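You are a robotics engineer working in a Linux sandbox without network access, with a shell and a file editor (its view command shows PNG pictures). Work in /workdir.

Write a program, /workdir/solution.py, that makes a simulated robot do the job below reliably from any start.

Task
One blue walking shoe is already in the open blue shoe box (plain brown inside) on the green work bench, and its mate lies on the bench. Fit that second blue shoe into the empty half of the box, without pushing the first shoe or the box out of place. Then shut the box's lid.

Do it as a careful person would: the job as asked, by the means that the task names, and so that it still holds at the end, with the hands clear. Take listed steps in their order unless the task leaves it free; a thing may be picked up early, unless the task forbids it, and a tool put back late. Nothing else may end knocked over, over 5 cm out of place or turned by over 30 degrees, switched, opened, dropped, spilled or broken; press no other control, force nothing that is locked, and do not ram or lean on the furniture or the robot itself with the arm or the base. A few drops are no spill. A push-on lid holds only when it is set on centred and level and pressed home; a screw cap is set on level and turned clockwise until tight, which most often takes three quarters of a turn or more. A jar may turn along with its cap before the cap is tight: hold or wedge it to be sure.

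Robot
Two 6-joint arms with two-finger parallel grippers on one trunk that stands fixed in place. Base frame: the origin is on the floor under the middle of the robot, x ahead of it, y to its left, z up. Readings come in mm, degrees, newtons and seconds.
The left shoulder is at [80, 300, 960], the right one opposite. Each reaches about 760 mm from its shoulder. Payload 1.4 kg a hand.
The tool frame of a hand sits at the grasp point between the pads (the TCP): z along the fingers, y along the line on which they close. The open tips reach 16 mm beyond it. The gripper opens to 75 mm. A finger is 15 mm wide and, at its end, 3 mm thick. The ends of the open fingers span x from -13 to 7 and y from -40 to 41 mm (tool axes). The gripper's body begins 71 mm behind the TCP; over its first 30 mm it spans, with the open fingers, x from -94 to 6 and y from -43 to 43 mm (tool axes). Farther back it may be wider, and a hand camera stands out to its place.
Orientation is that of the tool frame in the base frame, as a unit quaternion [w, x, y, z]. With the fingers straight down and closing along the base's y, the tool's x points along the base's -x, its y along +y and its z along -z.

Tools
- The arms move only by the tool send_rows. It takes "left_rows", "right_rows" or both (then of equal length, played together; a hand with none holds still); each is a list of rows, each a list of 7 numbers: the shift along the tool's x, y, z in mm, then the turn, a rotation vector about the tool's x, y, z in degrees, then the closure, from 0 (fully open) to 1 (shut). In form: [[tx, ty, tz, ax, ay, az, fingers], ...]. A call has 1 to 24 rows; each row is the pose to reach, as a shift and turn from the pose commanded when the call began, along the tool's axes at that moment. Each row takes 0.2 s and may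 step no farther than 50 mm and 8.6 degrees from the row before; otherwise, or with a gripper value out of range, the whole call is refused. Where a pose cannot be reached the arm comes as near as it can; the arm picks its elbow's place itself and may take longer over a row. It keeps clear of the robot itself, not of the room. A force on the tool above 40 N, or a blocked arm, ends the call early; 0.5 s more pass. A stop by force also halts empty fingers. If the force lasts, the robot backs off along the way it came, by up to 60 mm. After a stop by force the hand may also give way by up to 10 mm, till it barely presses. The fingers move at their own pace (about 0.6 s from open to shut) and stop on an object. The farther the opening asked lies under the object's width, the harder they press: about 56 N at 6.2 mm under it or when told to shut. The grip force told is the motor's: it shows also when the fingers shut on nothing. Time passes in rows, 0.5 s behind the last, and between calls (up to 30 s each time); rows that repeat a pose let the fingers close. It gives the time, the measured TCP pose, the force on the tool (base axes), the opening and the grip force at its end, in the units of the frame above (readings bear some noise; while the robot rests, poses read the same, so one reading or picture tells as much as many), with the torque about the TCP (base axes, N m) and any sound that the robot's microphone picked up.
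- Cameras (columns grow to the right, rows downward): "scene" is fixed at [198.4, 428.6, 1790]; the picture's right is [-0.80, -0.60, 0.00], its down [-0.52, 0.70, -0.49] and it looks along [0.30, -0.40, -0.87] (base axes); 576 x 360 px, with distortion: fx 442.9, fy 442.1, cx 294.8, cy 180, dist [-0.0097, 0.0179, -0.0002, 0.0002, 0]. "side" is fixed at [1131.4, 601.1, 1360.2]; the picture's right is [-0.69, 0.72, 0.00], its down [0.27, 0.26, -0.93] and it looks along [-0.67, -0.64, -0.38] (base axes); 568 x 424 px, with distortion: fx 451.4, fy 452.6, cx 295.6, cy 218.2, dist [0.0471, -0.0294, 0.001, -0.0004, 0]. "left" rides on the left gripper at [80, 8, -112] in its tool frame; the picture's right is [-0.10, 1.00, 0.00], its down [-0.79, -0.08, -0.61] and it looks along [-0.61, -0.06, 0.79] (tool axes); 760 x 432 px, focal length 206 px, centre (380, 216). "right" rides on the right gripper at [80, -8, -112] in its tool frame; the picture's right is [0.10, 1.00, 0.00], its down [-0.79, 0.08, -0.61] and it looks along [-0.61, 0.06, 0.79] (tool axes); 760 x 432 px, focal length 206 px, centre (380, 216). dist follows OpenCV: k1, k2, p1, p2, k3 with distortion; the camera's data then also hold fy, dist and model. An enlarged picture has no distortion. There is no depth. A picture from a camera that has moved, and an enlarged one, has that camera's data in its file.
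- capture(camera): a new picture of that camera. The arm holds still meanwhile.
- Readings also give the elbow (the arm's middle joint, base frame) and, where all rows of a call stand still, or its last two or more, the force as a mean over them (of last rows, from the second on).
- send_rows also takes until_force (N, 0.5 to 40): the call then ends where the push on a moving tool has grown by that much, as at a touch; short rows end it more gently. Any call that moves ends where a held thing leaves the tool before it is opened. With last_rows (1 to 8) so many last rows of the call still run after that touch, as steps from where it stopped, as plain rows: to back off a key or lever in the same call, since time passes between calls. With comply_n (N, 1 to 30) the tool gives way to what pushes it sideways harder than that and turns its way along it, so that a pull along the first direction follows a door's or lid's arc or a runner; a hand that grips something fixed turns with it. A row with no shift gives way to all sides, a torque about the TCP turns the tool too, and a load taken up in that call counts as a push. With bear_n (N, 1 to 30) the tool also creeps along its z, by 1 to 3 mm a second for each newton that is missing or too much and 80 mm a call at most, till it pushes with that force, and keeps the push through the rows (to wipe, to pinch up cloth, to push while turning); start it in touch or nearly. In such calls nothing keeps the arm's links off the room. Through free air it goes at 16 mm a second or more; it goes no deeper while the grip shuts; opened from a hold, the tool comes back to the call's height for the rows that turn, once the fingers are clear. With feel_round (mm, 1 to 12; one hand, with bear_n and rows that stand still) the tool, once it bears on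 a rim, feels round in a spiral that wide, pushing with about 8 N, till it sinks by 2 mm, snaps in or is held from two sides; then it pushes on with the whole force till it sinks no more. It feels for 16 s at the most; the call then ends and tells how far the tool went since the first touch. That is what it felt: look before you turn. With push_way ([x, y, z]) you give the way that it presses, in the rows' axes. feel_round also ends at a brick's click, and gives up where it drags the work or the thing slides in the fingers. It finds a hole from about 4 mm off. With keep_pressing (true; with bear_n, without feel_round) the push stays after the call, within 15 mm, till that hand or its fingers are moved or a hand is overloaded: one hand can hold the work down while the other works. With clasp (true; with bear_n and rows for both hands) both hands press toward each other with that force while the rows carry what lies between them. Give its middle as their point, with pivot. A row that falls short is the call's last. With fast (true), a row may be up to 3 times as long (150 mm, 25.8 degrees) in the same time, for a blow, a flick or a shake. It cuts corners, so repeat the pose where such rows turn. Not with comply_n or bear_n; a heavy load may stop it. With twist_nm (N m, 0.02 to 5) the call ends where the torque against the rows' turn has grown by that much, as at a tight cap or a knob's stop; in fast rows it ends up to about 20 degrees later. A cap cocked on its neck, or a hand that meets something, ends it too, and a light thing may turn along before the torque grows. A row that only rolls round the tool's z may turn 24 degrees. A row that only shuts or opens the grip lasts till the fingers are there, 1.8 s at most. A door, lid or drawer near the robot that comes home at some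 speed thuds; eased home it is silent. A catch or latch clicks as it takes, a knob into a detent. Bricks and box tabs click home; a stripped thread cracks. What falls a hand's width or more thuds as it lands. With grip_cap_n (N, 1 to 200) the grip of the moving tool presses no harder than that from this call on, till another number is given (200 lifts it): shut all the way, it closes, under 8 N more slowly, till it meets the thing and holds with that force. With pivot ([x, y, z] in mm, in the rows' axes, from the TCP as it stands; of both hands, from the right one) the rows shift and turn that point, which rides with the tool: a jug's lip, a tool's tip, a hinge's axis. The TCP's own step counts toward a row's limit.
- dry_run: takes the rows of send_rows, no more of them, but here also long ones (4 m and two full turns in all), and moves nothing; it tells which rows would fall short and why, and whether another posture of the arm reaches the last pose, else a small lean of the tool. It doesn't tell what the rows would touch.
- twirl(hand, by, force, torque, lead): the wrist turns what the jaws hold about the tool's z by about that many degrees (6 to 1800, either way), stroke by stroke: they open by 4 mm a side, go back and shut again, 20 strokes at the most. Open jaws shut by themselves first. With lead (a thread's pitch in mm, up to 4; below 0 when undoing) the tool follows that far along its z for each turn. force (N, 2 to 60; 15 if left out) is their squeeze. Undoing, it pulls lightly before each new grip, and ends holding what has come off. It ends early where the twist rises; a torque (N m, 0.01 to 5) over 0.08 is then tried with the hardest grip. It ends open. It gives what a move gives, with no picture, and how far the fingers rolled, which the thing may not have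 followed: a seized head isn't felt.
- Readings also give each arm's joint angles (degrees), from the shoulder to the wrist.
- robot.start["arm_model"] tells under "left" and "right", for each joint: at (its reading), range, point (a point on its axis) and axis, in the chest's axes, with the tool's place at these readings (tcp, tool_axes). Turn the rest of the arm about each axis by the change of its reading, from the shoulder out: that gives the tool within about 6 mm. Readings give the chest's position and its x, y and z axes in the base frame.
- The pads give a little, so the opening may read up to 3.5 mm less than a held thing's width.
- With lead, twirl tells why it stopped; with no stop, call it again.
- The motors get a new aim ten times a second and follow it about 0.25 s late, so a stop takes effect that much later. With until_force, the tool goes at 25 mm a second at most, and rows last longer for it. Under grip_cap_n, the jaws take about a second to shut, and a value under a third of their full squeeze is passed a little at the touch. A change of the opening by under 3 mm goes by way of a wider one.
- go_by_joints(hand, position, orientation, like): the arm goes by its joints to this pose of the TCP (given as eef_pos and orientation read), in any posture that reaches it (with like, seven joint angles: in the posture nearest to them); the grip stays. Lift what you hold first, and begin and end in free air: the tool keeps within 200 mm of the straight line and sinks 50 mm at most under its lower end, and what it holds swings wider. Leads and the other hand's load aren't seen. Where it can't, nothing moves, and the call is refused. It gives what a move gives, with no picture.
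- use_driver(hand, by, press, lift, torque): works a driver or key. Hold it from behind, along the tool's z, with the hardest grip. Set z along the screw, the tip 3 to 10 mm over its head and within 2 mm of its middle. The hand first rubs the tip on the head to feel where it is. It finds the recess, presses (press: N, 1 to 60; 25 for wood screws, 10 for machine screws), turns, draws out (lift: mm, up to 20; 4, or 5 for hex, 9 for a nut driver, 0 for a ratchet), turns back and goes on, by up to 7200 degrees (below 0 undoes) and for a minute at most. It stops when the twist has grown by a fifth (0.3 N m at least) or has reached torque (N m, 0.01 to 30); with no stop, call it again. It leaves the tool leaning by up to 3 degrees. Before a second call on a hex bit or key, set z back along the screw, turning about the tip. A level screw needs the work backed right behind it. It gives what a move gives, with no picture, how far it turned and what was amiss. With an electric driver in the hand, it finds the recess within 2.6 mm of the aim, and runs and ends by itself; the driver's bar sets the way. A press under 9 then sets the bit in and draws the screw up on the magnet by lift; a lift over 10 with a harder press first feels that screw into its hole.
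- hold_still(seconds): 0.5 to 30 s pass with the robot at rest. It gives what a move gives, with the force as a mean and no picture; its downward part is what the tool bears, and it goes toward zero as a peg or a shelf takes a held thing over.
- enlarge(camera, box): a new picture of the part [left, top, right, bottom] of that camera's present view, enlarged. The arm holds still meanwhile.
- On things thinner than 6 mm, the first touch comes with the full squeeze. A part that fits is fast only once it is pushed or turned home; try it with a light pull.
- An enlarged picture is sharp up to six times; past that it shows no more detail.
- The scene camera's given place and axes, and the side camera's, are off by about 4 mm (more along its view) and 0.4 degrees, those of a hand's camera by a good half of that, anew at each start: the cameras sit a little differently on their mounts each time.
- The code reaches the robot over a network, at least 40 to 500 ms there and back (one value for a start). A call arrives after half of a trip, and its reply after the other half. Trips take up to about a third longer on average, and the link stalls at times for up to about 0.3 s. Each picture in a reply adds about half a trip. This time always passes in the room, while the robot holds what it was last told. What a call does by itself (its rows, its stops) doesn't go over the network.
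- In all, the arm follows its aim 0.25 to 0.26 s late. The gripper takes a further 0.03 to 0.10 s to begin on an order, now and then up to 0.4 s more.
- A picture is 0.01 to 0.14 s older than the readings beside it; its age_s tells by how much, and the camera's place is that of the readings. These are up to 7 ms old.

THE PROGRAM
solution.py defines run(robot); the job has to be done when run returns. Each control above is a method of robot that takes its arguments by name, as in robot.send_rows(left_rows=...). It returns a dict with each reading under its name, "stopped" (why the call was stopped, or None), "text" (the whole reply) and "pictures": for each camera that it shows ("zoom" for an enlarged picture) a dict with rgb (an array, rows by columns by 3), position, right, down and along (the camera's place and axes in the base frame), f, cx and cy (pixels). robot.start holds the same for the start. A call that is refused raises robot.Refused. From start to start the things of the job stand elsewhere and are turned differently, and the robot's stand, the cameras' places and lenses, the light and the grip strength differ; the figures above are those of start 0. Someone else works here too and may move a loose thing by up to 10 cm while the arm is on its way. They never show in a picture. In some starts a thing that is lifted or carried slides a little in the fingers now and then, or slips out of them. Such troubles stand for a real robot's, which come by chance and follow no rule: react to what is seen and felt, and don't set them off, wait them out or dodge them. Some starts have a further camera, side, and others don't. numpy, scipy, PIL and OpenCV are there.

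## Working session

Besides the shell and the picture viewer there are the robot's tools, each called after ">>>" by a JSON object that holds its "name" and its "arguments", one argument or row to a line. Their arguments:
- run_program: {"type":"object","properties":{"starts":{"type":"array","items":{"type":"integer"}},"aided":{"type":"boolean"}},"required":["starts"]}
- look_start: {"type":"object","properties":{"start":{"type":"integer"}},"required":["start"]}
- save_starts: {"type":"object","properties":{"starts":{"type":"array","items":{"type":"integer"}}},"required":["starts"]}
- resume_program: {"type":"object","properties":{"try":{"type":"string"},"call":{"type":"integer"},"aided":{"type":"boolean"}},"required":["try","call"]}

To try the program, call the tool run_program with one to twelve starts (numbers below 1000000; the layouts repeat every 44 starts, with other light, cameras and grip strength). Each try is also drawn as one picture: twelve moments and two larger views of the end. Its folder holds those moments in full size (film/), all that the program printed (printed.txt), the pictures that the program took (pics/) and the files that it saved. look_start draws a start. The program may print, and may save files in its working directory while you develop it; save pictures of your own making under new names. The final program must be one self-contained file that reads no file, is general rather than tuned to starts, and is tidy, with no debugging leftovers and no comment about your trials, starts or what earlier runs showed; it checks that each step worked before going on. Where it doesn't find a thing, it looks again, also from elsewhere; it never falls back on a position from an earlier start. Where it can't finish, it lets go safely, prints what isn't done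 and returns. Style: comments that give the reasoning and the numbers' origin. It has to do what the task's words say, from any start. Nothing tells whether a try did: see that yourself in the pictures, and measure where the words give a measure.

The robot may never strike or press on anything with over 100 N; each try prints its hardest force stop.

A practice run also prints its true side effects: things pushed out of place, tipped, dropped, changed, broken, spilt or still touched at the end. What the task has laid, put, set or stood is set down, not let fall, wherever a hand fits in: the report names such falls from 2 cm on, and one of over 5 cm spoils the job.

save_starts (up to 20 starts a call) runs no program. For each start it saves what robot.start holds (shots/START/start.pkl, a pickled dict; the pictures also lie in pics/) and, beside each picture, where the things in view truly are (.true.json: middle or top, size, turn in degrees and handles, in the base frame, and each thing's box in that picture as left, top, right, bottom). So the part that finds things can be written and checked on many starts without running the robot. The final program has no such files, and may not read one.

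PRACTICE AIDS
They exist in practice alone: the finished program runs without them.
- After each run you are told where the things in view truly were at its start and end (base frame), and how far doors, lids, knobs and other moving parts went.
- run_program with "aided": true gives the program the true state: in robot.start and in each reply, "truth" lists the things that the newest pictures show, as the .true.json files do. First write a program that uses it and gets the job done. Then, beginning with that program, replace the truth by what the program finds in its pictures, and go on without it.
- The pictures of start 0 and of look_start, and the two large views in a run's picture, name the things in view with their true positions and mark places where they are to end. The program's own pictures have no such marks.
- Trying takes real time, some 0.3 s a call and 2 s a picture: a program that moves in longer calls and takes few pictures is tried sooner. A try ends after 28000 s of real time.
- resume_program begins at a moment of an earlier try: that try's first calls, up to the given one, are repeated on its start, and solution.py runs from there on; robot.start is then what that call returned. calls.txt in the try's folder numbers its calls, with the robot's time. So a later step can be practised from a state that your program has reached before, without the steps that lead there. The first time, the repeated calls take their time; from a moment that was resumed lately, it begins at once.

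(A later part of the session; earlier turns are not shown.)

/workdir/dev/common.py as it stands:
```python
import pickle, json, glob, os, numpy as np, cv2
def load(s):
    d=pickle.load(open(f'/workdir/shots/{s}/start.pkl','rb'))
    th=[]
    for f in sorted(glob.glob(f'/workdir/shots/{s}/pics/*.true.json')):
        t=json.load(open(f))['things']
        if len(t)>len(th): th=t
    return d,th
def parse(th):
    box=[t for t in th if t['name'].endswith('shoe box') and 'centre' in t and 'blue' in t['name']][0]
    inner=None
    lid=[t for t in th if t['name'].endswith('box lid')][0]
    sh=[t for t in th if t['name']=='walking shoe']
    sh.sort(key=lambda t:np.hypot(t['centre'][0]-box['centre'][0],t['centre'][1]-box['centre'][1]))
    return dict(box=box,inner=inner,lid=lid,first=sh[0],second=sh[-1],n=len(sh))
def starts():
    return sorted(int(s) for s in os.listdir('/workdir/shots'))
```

View /tmp/a.png

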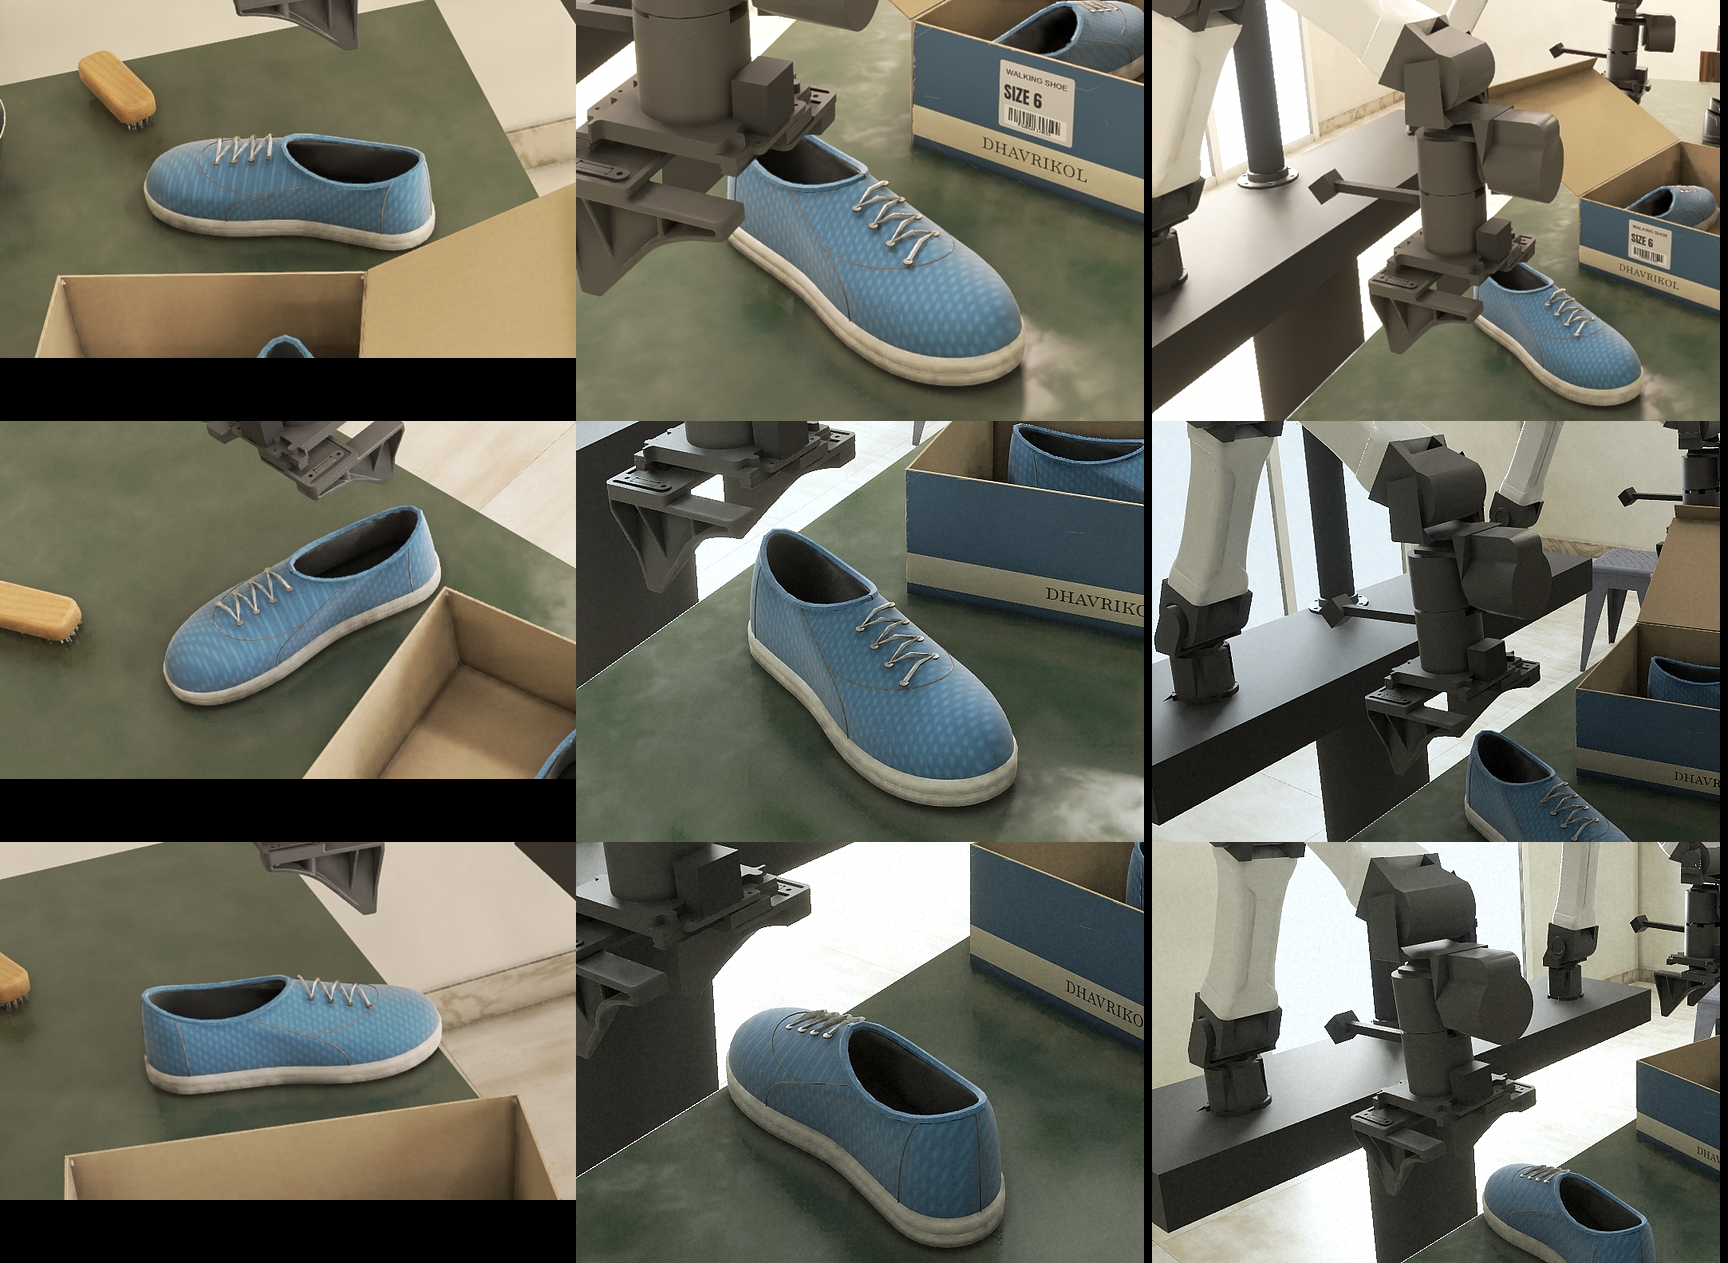

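View /tmp/b.png

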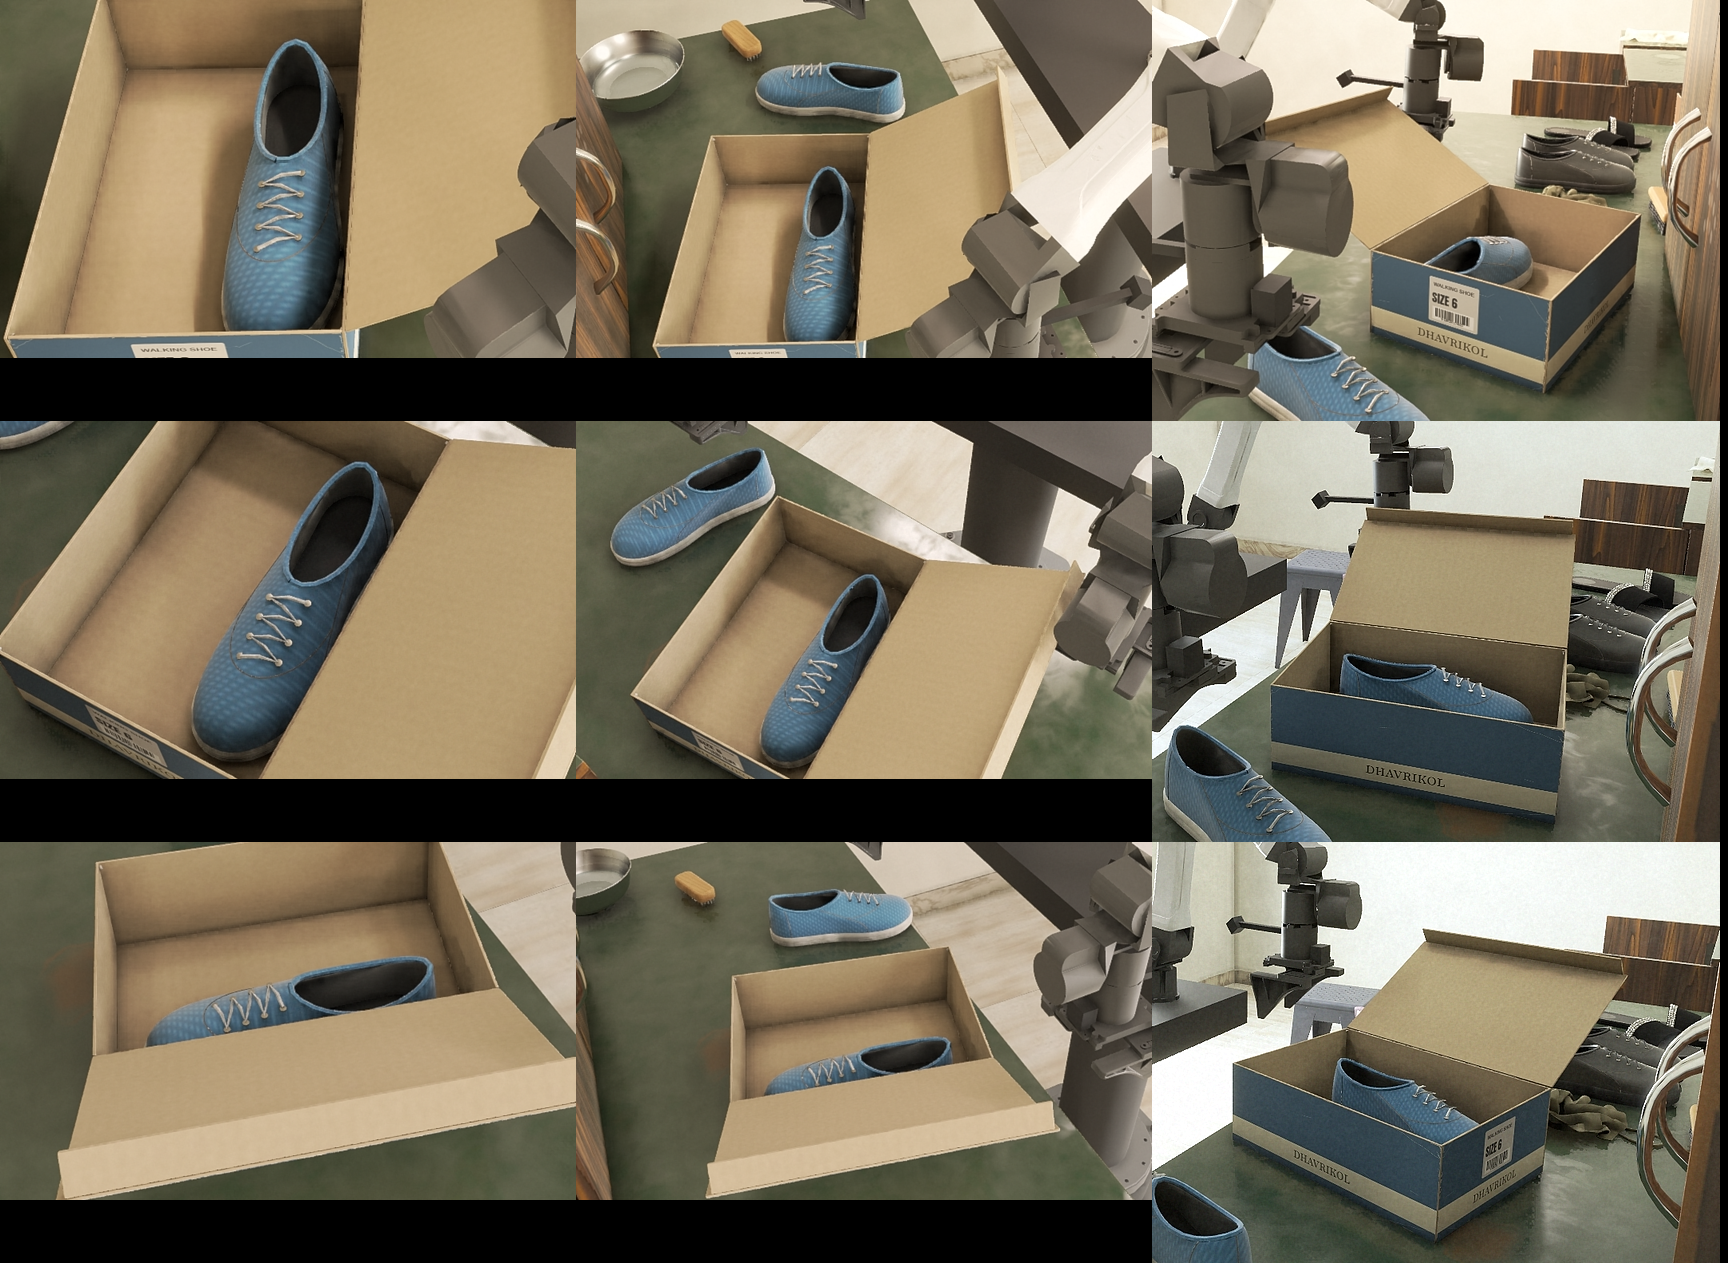

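```bash
cd /workdir/dev; cat > geo.py <<'EOF'
import numpy as np, cv2
from scipy.spatial.transform import Rotation as Rot
def quat(q): return Rot.from_quat([q[1],q[2],q[3],q[0]]).as_matrix()
def proj(p,P):
    P=np.atleast_2d(P)-p['position']; z=P@p['along']; x=(P@p['right'])/z; y=(P@p['down'])/z
    if 'dist' in p:
        k1,k2,p1,p2,k3=p['dist']; r=x*x+y*y; g=1+k1*r+k2*r*r+k3*r**3
        x,y=x*g+2*p1*x*y+p2*(r+2*x*x), y*g+p1*(r+2*y*y)+2*p2*x*y
    return np.c_[p['cx']+p['f']*x,p['cy']+p.get('fy',p['f'])*y]
def line(im,p,P,col,k=1):
    uv=(proj(p,np.array(P,float))+.5)*k-.5
    cv2.polylines(im,[np.round(uv*16).astype(np.int32)],False,col,1,cv2.LINE_AA,4)
EOF
python3 -c "
from geo import *
from common import *
ims=[]
for s,k in ((24,'side_rh'),(3,'scene_rh'),(7,'scene_rh'),(7,'side_rh')):
    D=pickle.load(open(f'../runs/003_start{s}/data.pkl','rb')); p=D['z'][k]; st=D['start']
    K=1.5
    im=cv2.resize(p['rgb'][:,:,::-1],None,fx=K,fy=K,interpolation=cv2.INTER_CUBIC)
    R=quat(st['right_orientation']); t=np.array(st['right_eef_pos'])
    W=lambda P:np.array(P,float)@R.T+t
    line(im,p,W([[0,0,16],[0,0,-71]]),(0,0,255),K)
    line(im,p,W([[0,-40,16],[0,40,16]]),(0,255,0),K)
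    line(im,p,W([[-94,-43,-71],[6,-43,-71],[6,43,-71],[-94,43,-71],[-94,-43,-71]]),(255,0,255),K)
    line(im,p,W([[-44,0,-112],[80,-8,-112]]),(0,255,255),K)
    line(im,p,W([[-44,0,-71],[-44,0,-240]]),(255,255,0),K)
    o=np.zeros((640,864,3),np.uint8); o[:im.shape[0],:im.shape[1]]=im; ims.append(o)
cv2.imwrite('/tmp/a.png',np.vstack([np.hstack(ims[:2]),np.hstack(ims[2:])]))
"
```

```text
(no output)
```

View /tmp/a.png

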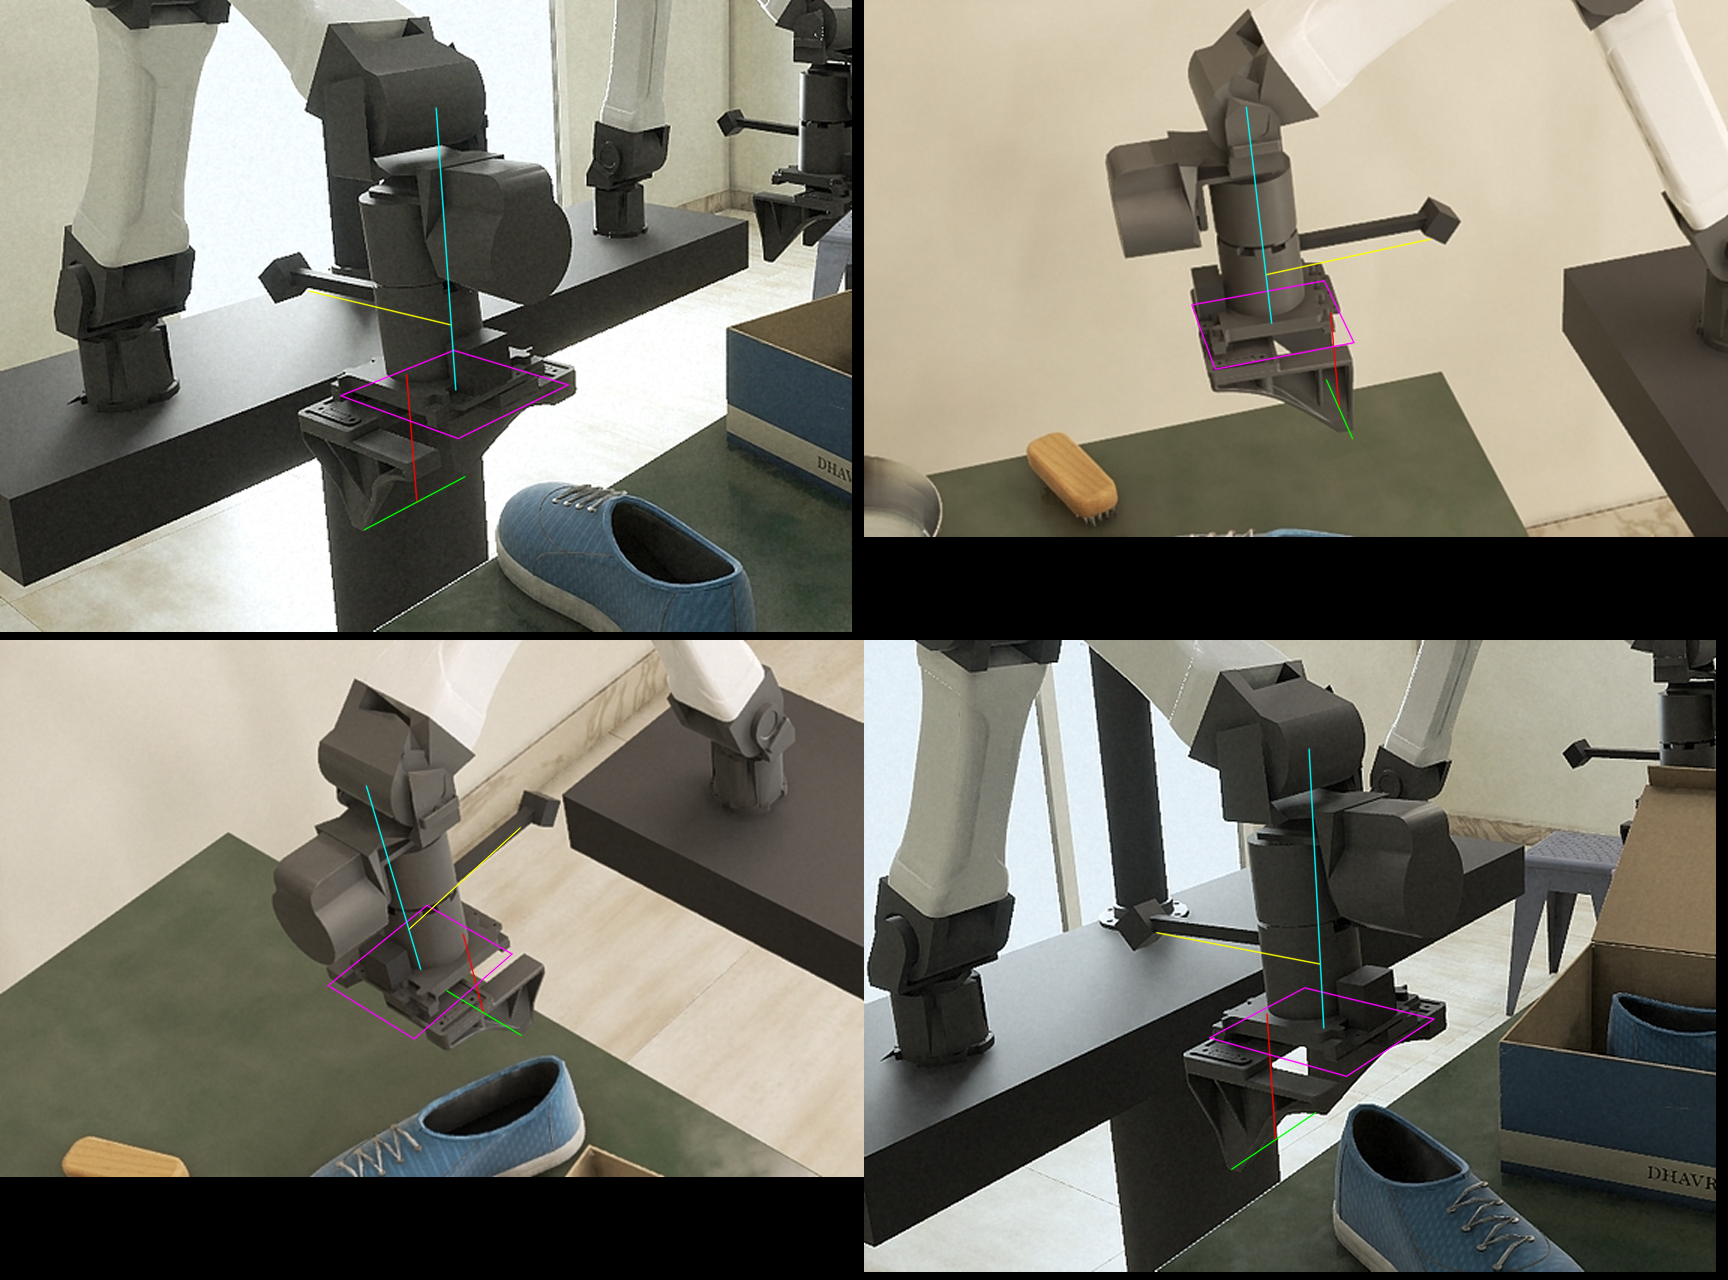

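```bash
cd /workdir/dev; cat > common.py <<'EOF'
import pickle, json, glob, os, numpy as np, cv2
def load(s):
    d=pickle.load(open(f'/workdir/shots/{s}/start.pkl','rb'))
    th=[]
    for f in sorted(glob.glob(f'/workdir/shots/{s}/pics/*.true.json')):
        t=json.load(open(f))['things']
        if len(t)>len(th): th=t
    return d,th
def parse(th):
    """box (x,y,yaw), lid angle, loose shoe (x,y,yaw)"""
    lid=[t for t in th if t['name'].endswith('box lid')]
    b=[t for t in th if t['name']=='blue shoe box']
    if b: c=b[0].get('centre',b[0].get('top')); box=np.array([c[0],c[1],b[0]['yaw']])
    else:
        a=-np.array(lid[0]['axis']); box=np.array([lid[0]['pivot'][0]+111*a[1],lid[0]['pivot'][1]-111*a[0],np.degrees(np.arctan2(a[1],a[0]))])
    sh=[t for t in th if t['name']=='walking shoe']
    sh.sort(key=lambda t:np.hypot(t['centre'][0]-box[0],t['centre'][1]-box[1]))
    return box,(lid[0]['now'] if lid else 150.),np.array(sh[-1]['centre'][:2]+[sh[-1]['yaw']])
def starts():
    return sorted(int(s) for s in os.listdir('/workdir/shots'))
def sheet(ims,n,path,size=None):
    if size: ims=[cv2.resize(i,size,interpolation=cv2.INTER_AREA) for i in ims]
    H=max(i.shape[0] for i in ims); W=max(i.shape[1] for i in ims)
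    o=np.zeros((H*((len(ims)+n-1)//n),W*n,3),np.uint8)
    for k,i in enumerate(ims): o[k//n*H:k//n*H+i.shape[0],k%n*W:k%n*W+i.shape[1]]=i
    cv2.imwrite(path,o)
EOF
cat > vis0.py <<'EOF'
import numpy as np, cv2
from scipy.spatial.transform import Rotation as Rot
from scipy.interpolate import PchipInterpolator, CubicSpline
OTHER,BLUE,WHITE,DARK,CARD,ROBOT=range(6)
def pose(R=np.eye(3),t=(0,0,0)):
    T=np.eye(4);T[:3,:3]=R;T[:3,3]=t;return T
def turn(v): return Rot.from_rotvec(np.asarray(v,float),degrees=True).as_matrix()
def flat(x,y,yaw,z=780.): return pose(turn([0,0,yaw]),(x,y,z))
def apply(T,P): return P@T[:3,:3].T+T[:3,3]
class View:
    def __init__(s,p):
        rgb=np.ascontiguousarray(p['rgb']); s.f=p['f']; s.c=np.array([p['cx'],p['cy']])
        if p.get('dist') is not None:
            K=np.array([[p['f'],0,p['cx']],[0,p['fy'],p['cy']],[0,0,1]]);K2=K.copy();K2[1,1]=p['f']
            rgb=cv2.undistort(rgb,K,np.array(p['dist'],float),None,K2)
        s.rgb=rgb; s.T=pose(np.c_[p['right'],p['down'],p['along']],p['position'])
        s.T[:3,:3]=Rot.from_matrix(s.T[:3,:3]).as_matrix()
        s.img=cv2.GaussianBlur(rgb.astype(np.float32),(0,0),0.7)
    def project(s,P):
        Q=(P-s.T[:3,3])@s.T[:3,:3]; return s.c+s.f*Q[...,:2]/np.maximum(Q[...,2:],1)
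    def rays(s,uv): return np.c_[(uv-s.c)/s.f,np.ones(len(uv))]@s.T[:3,:3].T
class Mesh:
    def __init__(s,V,F,front,back):
        s.V=np.array(V,float);s.F=np.array(F);s.front=np.array(front);s.back=np.array(back)
        e={}
        for i,f in enumerate(s.F):
            for a,b in ((0,1),(1,2),(2,0)): e.setdefault((min(f[a],f[b]),max(f[a],f[b])),[]).append(i)
        s.E=np.array(list(e)); s.EF=np.array([(v[0],v[-1]) for v in e.values()])
def cast(eye,rays,tri,front,back):
    A=(tri-eye).astype(np.float32); rays=rays.astype(np.float32)
    n=np.cross(A[:,1]-A[:,0],A[:,2]-A[:,0]); d=np.einsum('ij,ij->i',n,A[:,0]); sg=np.sign(d)[:,None]
    ins=np.ones((len(rays),len(tri)),bool)
    for a,b in ((0,1),(1,2),(2,0)): ins&=rays@(np.cross(A[:,a],A[:,b]-A[:,a])*sg).T>0
    r,t=np.nonzero(ins); dep=d[t]/np.einsum('ij,ij->i',rays[r],n[t]); o=np.argsort(-dep)
    D=np.full(len(rays),np.inf);L=np.zeros(len(rays),int)
    D[r[o]]=dep[o];L[r[o]]=np.where(d<0,front,back)[t[o]]
    return D,L
# rings: (nring, 9, 3) half outlines from toe to heel
def shoe_verts(rings,bend,NA=40):
    n=rings.shape[1]
    full=np.concatenate([rings,(rings*[1,-1,1])[:,-2::-1]],1)
    G=CubicSpline(np.arange(2*n-1),full,axis=1,bc_type='periodic')(np.arange(NA)*(2*n-2)/NA)
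    up=CubicSpline(np.arange(4),G[2:6],axis=0)(np.linspace(0,3,8))
    G=np.concatenate([G[:2],up,G[6:]])
    x=G[...,0]/125
    G[...,1]+=np.polyval(bend[:5],x)+bend[5]*G[...,2]/78
    return G.reshape(-1,3)
def shoe_mesh(rings,bend,NA=40):
    V=shoe_verts(rings,bend,NA); nr=len(V)//NA; F=[];fr=[]
    for j in range(nr-1):
        for i in range(NA):
            a,b=j*NA+i,j*NA+(i+1)%NA
            F+=[(a,b,b+NA),(a,b+NA,a+NA)];fr+=[WHITE if j<2 else BLUE]*2
    for i in range(1,NA-1): F.append((0,i+1,i));fr.append(WHITE)
    return Mesh(V,F,fr,[DARK]*len(F))
EOF
cat > fitshoe.py <<'EOF'
from vis0 import *
from common import *
import sys
from scipy.ndimage import gaussian_filter1d
o=np.array([[125,0],[112,25],[78,41],[35,43],[-10,36],[-55,33],[-92,32],[-117,20],[-125,0]],float)
spring=np.array([6,4,1,0,0,0,0,0,0.])
rim=np.array([[-6,0,75],[-9,9,74],[-18,17,70],[-32,23,65],[-50,25,62],[-72,24,62],[-95,20,66],[-113,11,71],[-120,0,73]],float)
r0=np.c_[o*[.99,.97],spring+2];r1=np.c_[o,spring+11];r2=np.c_[o*[.985,.95],spring+16]
r3=np.array([[106,0,42],[92,19,42],[62,32,41],[22,36,38],[-20,32,34],[-60,30,32],[-93,29,33],[-116,17,34],[-123,0,35]],float)
r4=np.array([[52,0,58],[45,13,57],[25,24,55],[-3,29,53],[-35,29,49],[-66,28,47],[-94,25,50],[-115,14,53],[-122,0,54]],float)
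c=np.array([-63,0]);ri=np.c_[c+(rim[:,:2]-c)*[.93,.85],rim[:,2]]
R0=np.array([r0,r1,r2,r3,r4,rim,ri]); bend0=np.zeros(6)
def unpack(p):
    R=p[:-6].reshape(R0.shape).copy(); R[:,[0,-1],1]=0; return R,p[-6:]
p0=np.r_[R0.ravel(),bend0]; p=p0.copy()
obs=[]
def boxtris(b,lid):
    L,W,H=155.5,111,107; a=np.radians(lid)
    Q=[[(-L,-W,0),(L,-W,0),(L,-W,H),(-L,-W,H)],[(-L,W,0),(L,W,0),(L,W,H),(-L,W,H)],[(L,-W,0),(L,W,0),(L,W,H),(L,-W,H)],[(-L,-W,0),(-L,W,0),(-L,W,H),(-L,-W,H)],
       [(-L-8,W,H),(L+8,W,H),(L+8,W-240*np.cos(a),H+240*np.sin(a)+10),(-L-8,W-240*np.cos(a),H+240*np.sin(a)+10)]]
    Q=np.array(Q,float); Q[:4,2:,2]+=6; Q=apply(flat(*b),Q); return np.concatenate([Q[:,[0,1,2]],Q[:,[0,2,3]]])
for s in starts():
    d,th=load(s); b,lid,g=parse(th); bt=boxtris(b,lid)
    pics=[(d['pictures'][c],0) for c in ('scene','side') if c in d['pictures']]
    for f in glob.glob(f'../runs/00[34]_start{s}/data.pkl'):
        for k,v in pickle.load(open(f,'rb'))['z'].items():
            if 'shoe' in k: pics+=[(v,0),(v,1)]
    for pic,first in pics:
        v=View(pic); T=flat(*b)@pose(np.diag([1,-1,1.]),(3,52.7,4)) if first else flat(*g)
        uv=v.project(T[:3,3]+[0,0,40])
        if 30<uv[0]<v.rgb.shape[1]-30 and 30<uv[1]<v.rgb.shape[0]-30: obs.append(dict(s=s,v=v,T=T,first=first,bt=bt,x=np.zeros(4),w=1.))
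print(len(obs))
def Tof(o,x):
    T=o['T']@pose(turn([0,0,x[3]])); T[:3,3]+=o['v'].T[:3,:3]@x[:3]; return T
def measure(o,M,rng):
    v=o['v'];T=Tof(o,o['x']);V=apply(T,M.V);eye=v.T[:3,3]
    F=M.F[:,::-1] if o['first'] else M.F
    tri=V[F]; fc=np.einsum('ij,ij->i',np.cross(tri[:,1]-tri[:,0],tri[:,2]-tri[:,0]),tri[:,0]-eye)<0
    lab=np.where(fc,M.front,M.back); e=M.E[lab[M.EF[:,0]]!=lab[M.EF[:,1]]]
    P=V[e].mean(1);uv=v.project(P);t=v.project(V[e[:,1]])-v.project(V[e[:,0]]);ln=np.linalg.norm(t,axis=1);n=t[:,::-1]*[1,-1]/ln[:,None]
    dep=(P-eye)@v.T[:3,2]; k=v.f/dep.mean()
    D,L=cast(eye,v.rays(np.r_[uv,uv-n*1.5*k,uv+n*1.5*k]),np.r_[tri,o['bt']],np.r_[M.front,[ROBOT]*10],np.r_[M.back,[ROBOT]*10]);D=D.reshape(3,-1);L=L.reshape(3,-1)
    ok=(D[0]>dep-3)&(L[1]!=L[2])&(L[1]!=ROBOT)&(L[2]!=ROBOT)&(uv>8).all(1)&(uv<np.array(v.rgb.shape[1::-1])-8).all(1)
    e,uv,n,ln,L=e[ok],uv[ok],n[ok],ln[ok],L[:,ok]
    if len(e)<10: return None
    ss=np.arange(-rng*k-3,rng*k+3.01,.25); q=(uv[:,None]+ss[:,None]*n[:,None]).astype(np.float32)
    C=cv2.remap(v.img,q[...,0],q[...,1],cv2.INTER_LINEAR,borderMode=cv2.BORDER_REPLICATE)
    bl=C[...,2]-C[...,0]; u=np.log((C[...,2]+8)/(C[...,0]+8)); bl=np.clip(bl,-5,np.percentile(bl[u>.3],40) if (u>.3).sum()>20 else 30); bl/=max(bl.max(),15)
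    lum=np.log(C.mean(2)+40)
    isb=(L[1]==BLUE)|(L[2]==BLUE); sg=np.where(isb,np.where(L[2]==BLUE,1,-1),np.where(L[2]==WHITE,1,-1))
    g=gaussian_filter1d(np.where(isb[:,None],bl,lum),3,axis=1,order=1)*sg[:,None]*4
    j=np.argmax(g*np.exp(-.5*(ss/(rng*k+1))**2),1); st=g[np.arange(len(j)),j]
    w=np.clip(st/.12,0,1)**2*np.minimum(ln/k/8,1.5)*np.where(isb,1,.5)
    return e,uv+n*ss[j][:,None],n,w,k,uv
for it in range(22):
    R,bend=unpack(p);M=shoe_mesh(R,bend); rng=[20,16,12,9,7,6][it] if it<6 else 5 if it<12 else 3
    dV=np.stack([shoe_verts(*unpack(p+np.eye(len(p))[i]*.1))-M.V for i in range(len(p))],-1)/.1
    H=np.zeros((len(p),)*2);gr=np.zeros(len(p));keep=[];rs=[]
    for o in obs:
        m=measure(o,M,rng); o['m']=m
        if m is None: continue
        e,tg,n,w,k,uv=m; v=o['v'];Pm=M.V[e].mean(1)
        f=lambda x,P:np.einsum('ij,ij->i',v.project(apply(Tof(o,x),P))-tg,n)/k
        r=f(o['x'],Pm);Jx=np.stack([f(o['x']+np.eye(4)[i]*.1,Pm)-r for i in range(4)],1)/.1
        JP=np.stack([f(o['x'],Pm+np.eye(3)[i]*.1)-r for i in range(3)],1)/.1
        Jp=np.einsum('ij,ijk->ik',JP,dV[e].mean(1))
        o['q']=(w*(abs(r)<2)).sum()/len(w); o['rms']=np.sqrt((w*np.minimum(r*r,16)).sum()/(w.sum()+1e-6))
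        W=w/(1+(r/(rng/3))**2)*min(k,1.2)**2*(1 if o['rms']<2.2 or it<10 else .05)
        Pi=np.diag(1/np.array([12,12,6,.5])**2); Hx=Jx.T@(Jx*W[:,None])+Pi;gx=Jx.T@(W*r)+Pi@o['x'];Hxp=Jx.T@(Jp*W[:,None]);Hi=np.linalg.inv(Hx)
        H+=Jp.T@(Jp*W[:,None])-Hxp.T@Hi@Hxp;gr+=Jp.T@(W*r)-Hxp.T@Hi@gx;keep.append((o,Hi,gx,Hxp));rs.append(o['rms'])
    # priors: smooth deformation, bounding box
    I=np.eye(len(p));D=I[:-6].reshape(R0.shape+(-1,))
    A=np.r_[I/8,np.diff(D,2,axis=1).reshape(-1,len(p))/2.0,np.diff(D,1,axis=0).reshape(-1,len(p))/3,(D[6]-D[5]).reshape(-1,len(p))/.7,(D[1]-D[0]).reshape(-1,len(p))/.7,(D[2]-D[1]).reshape(-1,len(p))/.7]
    H+=A.T@A;gr+=A.T@A@(p-p0)
    for ax,fn,val in ((0,np.argmax,125),(0,np.argmin,-125),(1,np.argmax,44.5),(1,np.argmin,-44.5),(2,np.argmin,1.5)):
        i=fn(M.V[:,ax]);J=dV[i,ax]*5;H+=np.outer(J,J);gr+=J*5*(M.V[i,ax]-val)
    dp=-np.linalg.solve(H,gr)*(it>=3)*.8;p+=dp
    for o,Hi,gx,Hxp in keep:o['x']-=Hi@(gx+Hxp@dp)
    if it%4==1: print(it,np.round(np.percentile(rs,[25,50,75]),2))
R,bend=unpack(p);np.set_printoptions(suppress=True,linewidth=200);print(np.round(R.transpose(0,2,1),1),np.round(bend,2));M=shoe_mesh(R,bend);print(M.V.min(0),M.V.max(0))
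print('view offs',np.std([o['x'] for o in obs],0),np.mean([o['x'] for o in obs],0))
pickle.dump((R,bend),open('shoe.pkl','wb'))
ims=[]
for o in sorted([o for o in obs if o['m']],key=lambda o:-o['m'][4]*len(o['m'][0]))[:9]:
    im=o['v'].rgb[:,:,::-1].copy();V=o['v'].project(apply(Tof(o,o['x']),M.V))
    cv2.polylines(im,list(np.round(V[o['m'][0]]*16).astype(np.int32)),False,(0,0,255),1,cv2.LINE_AA,4); c=int(np.clip(V[:,0].mean()-200,0,168)); ims.append(im[:,c:c+400])
sheet(ims,3,'/tmp/a.png')
EOF
time python3 fitshoe.py
```

```text
77
1 [2.3  2.54 2.83]
5 [0.94 1.19 1.39]
9 [0.81 1.04 1.33]
13 [0.74 0.9  1.16]
17 [0.74 0.91 1.19]
21 [0.74 0.95 1.21]
[[[ 125.   112.5   78.6   35.7   -8.8  -53.4  -90.6 -116.2 -125.1]
  [   0.    27.    42.    42.7   34.7   33.1   33.8   22.8    0. ]
  [   7.1    4.9    2.2    1.8    2.6    2.     1.5    1.6    1.8]]

 [[ 125.   112.7   79.    36.1   -8.8  -54.   -91.4 -116.6 -125.1]
  [   0.    26.8   41.9   42.7   34.7   32.8   33.5   22.6    0. ]
  [  17.    14.8   12.1   11.8   12.4   12.    11.6   11.4   11.4]]

 [[ 121.8  110.    77.6   35.7   -8.5  -53.2  -89.9 -114.  -122.3]
  [   0.    24.7   38.8   39.5   31.5   29.9   30.8   20.9    0. ]
  [  22.8   20.9   18.1   17.7   18.4   17.9   17.5   17.3   17. ]]

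 [[ 103.    91.    62.3   22.9  -19.   -59.2  -92.3 -114.8 -121.7]
  [   0.    20.4   33.6   37.3   31.7   30.2   30.8   19.8    0. ]
  [  46.    45.1   42.9   40.1   36.3   34.2   35.    36.    36.9]]

 [[  53.1   45.3   24.9   -3.4  -35.2  -66.   -93.9 -114.6 -120.8]
  [   0.    12.8   23.8   30.1   30.8   30.8   28.3   17.9    0. ]
  [  60.    57.    54.4   53.4   50.7   49.4   52.8   55.9   57. ]]

 [[  -3.9   -7.3  -16.9  -31.5  -50.   -72.2  -95.2 -113.2 -119.9]
  [   0.    11.1   19.5   25.7   28.5   28.2   23.9   14.6    0. ]
  [  79.4   77.8   72.9   67.7   65.1   65.4   69.2   74.4   77.5]]

 [[  -7.9  -11.1  -20.   -33.7  -50.9  -71.5  -93.  -109.7 -115.9]
  [   0.     9.6   16.9   22.3   24.7   24.5   20.9   13.     0. ]
  [  79.4   77.7   73.    67.7   65.    65.2   69.2   74.5   77.4]]] [ 0.7   0.98  4.87  3.23 -2.8   2.79]
[-125.08470209  -44.49904574    1.49405983] [125.04013491  44.49380085  79.44066761]
view offs [3.99864924 4.30547108 3.17229561 0.20146724] [-0.47375416 -3.46894105 -0.32550309  0.00115673]
real	0m7.166s
user	0m9.933s
sys	0m0.523s
```

View /tmp/a.png

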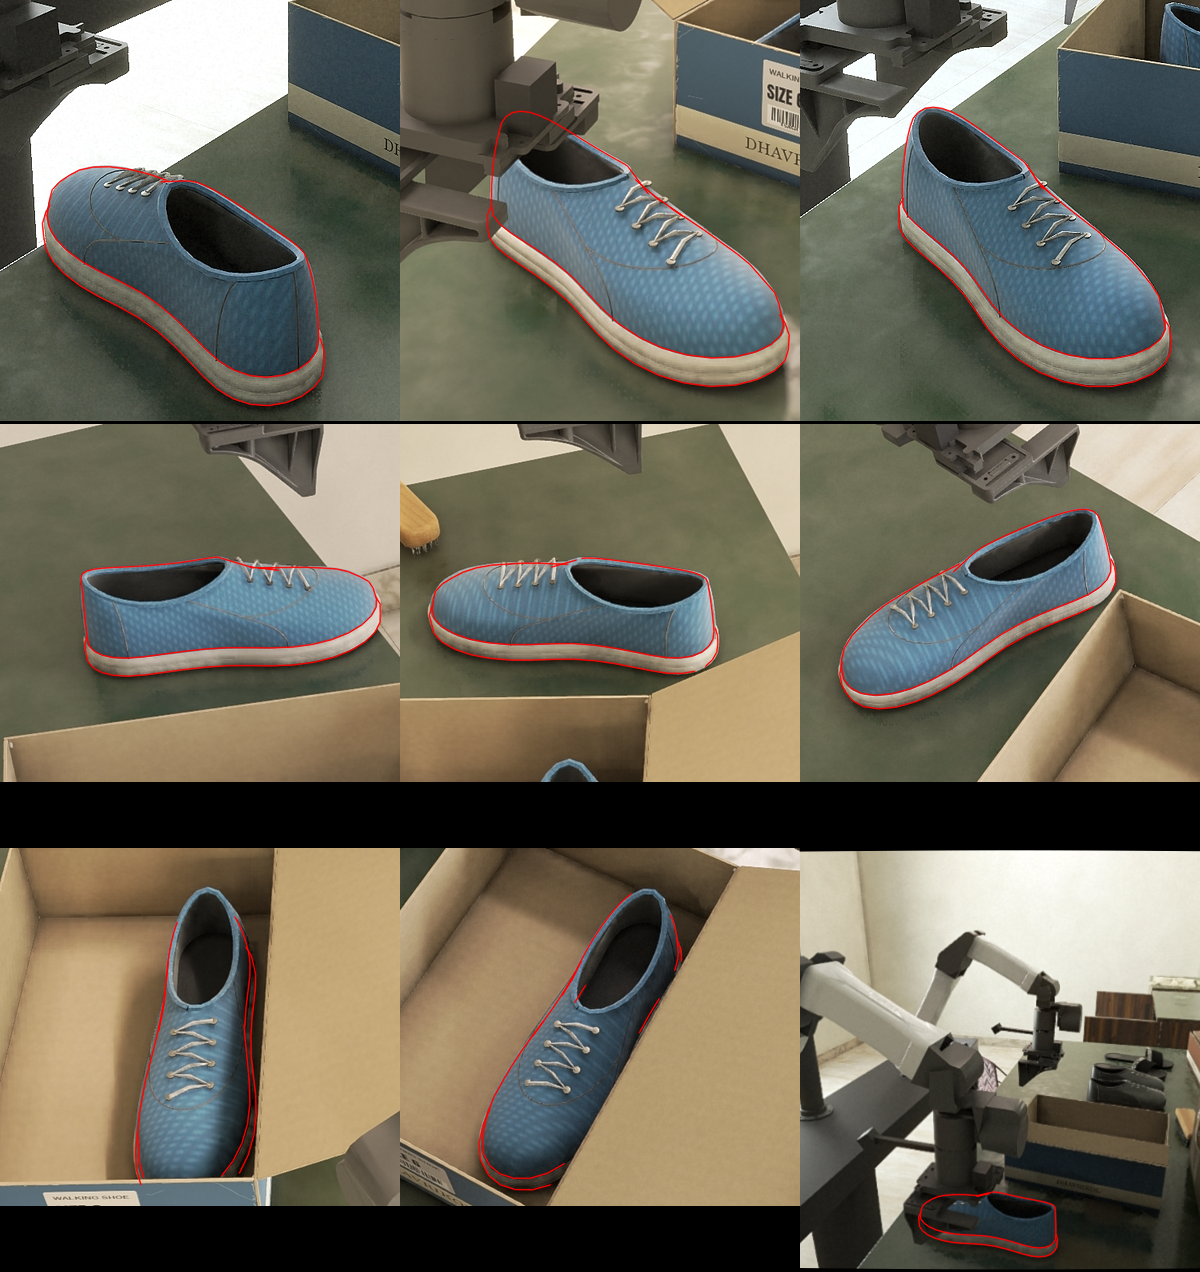

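```bash
cd /workdir/dev; sed -i 's/e=M.E\[lab\[M.EF\[:,0\]\]!=lab\[M.EF\[:,1\]\]\]/e=M.E[(lab[M.EF[:,0]]!=lab[M.EF[:,1]])|(M.EF[:,0]==M.EF[:,1])]/; s/\[.93,.85\],rim\[:,2\]\]/[.93,.85],rim[:,2]-1.5]/; s/(2,np.argmin,1.5))/(2,np.argmin,1.0),(2,np.argmax,78))/' fitshoe.py; sed -i "s/s.c=np.array(\[p\['cx'\],p\['cy'\]\])/s.c=np.array([p['cx'],p['cy']])-.5/" vis0.py; sed -i 's/\[:9\]:/[:6]:/' fitshoe.py; python3 fitshoe.py
```

```text
77
1 [2.19 2.43 2.72]
5 [0.93 1.27 1.53]
9 [0.9  1.24 1.5 ]
13 [0.79 1.17 1.41]
17 [0.83 1.2  1.46]
21 [0.85 1.21 1.45]
[[[ 125.   112.5   78.7   35.7   -8.7  -53.4  -90.6 -116.3 -125.1]
  [   0.    27.    42.    42.7   34.9   33.3   33.8   22.8    0. ]
  [   6.5    4.2    1.6    1.3    2.1    1.6    1.     0.8    1. ]]

 [[ 125.   112.7   79.1   36.2   -8.7  -54.   -91.4 -116.7 -125.1]
  [   0.    26.8   42.1   42.8   35.    33.    33.6   22.7    0. ]
  [  16.3   14.2   11.6   11.3   12.    11.7   11.1   10.6   10.5]]

 [[ 121.8  110.    77.6   35.8   -8.4  -53.1  -89.9 -114.1 -122.2]
  [   0.    24.6   39.    39.7   31.8   30.3   31.    21.     0. ]
  [  22.1   20.2   17.6   17.4   18.1   17.7   17.1   16.4   16. ]]

 [[ 103.2   91.3   62.6   23.   -18.9  -59.1  -92.1 -114.7 -121.5]
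  [   0.    20.2   33.3   36.8   31.7   30.3   30.5   19.2    0. ]
  [  44.9   44.4   42.4   39.4   36.    34.1   35.    35.8   36.6]]

 [[  54.3   46.4   25.8   -2.5  -34.5  -65.5  -93.6 -114.4 -120.7]
  [   0.    12.2   22.9   29.2   30.4   30.9   28.1   17.4    0. ]
  [  58.5   56.4   54.7   54.4   52.1   51.1   54.2   56.9   57.3]]

 [[  -1.4   -5.3  -15.5  -30.9  -49.5  -71.6  -94.4 -112.3 -118.9]
  [   0.     9.7   17.7   23.2   25.8   25.5   21.5   12.6    0. ]
  [  77.8   77.3   73.6   69.3   66.7   67.    70.8   75.9   78. ]]

 [[  -5.1   -8.6  -18.2  -32.6  -50.3  -71.1  -92.2 -108.2 -114.4]
  [   0.     8.3   14.9   19.9   22.6   22.2   18.1   10.1    0. ]
  [  76.2   74.6   70.4   65.9   63.5   64.    68.3   74.1   76.7]]] [ 0.68  1.93  4.31  2.75 -2.63  2.77]
[-125.09856917  -44.54990514    0.78307019] [125.03695173  44.53448255  78.0264761 ]
view offs [4.0658288  4.24807213 2.99902916 0.21642432] [ 0.63458706 -2.93707129 -0.37267984 -0.00007485]
```

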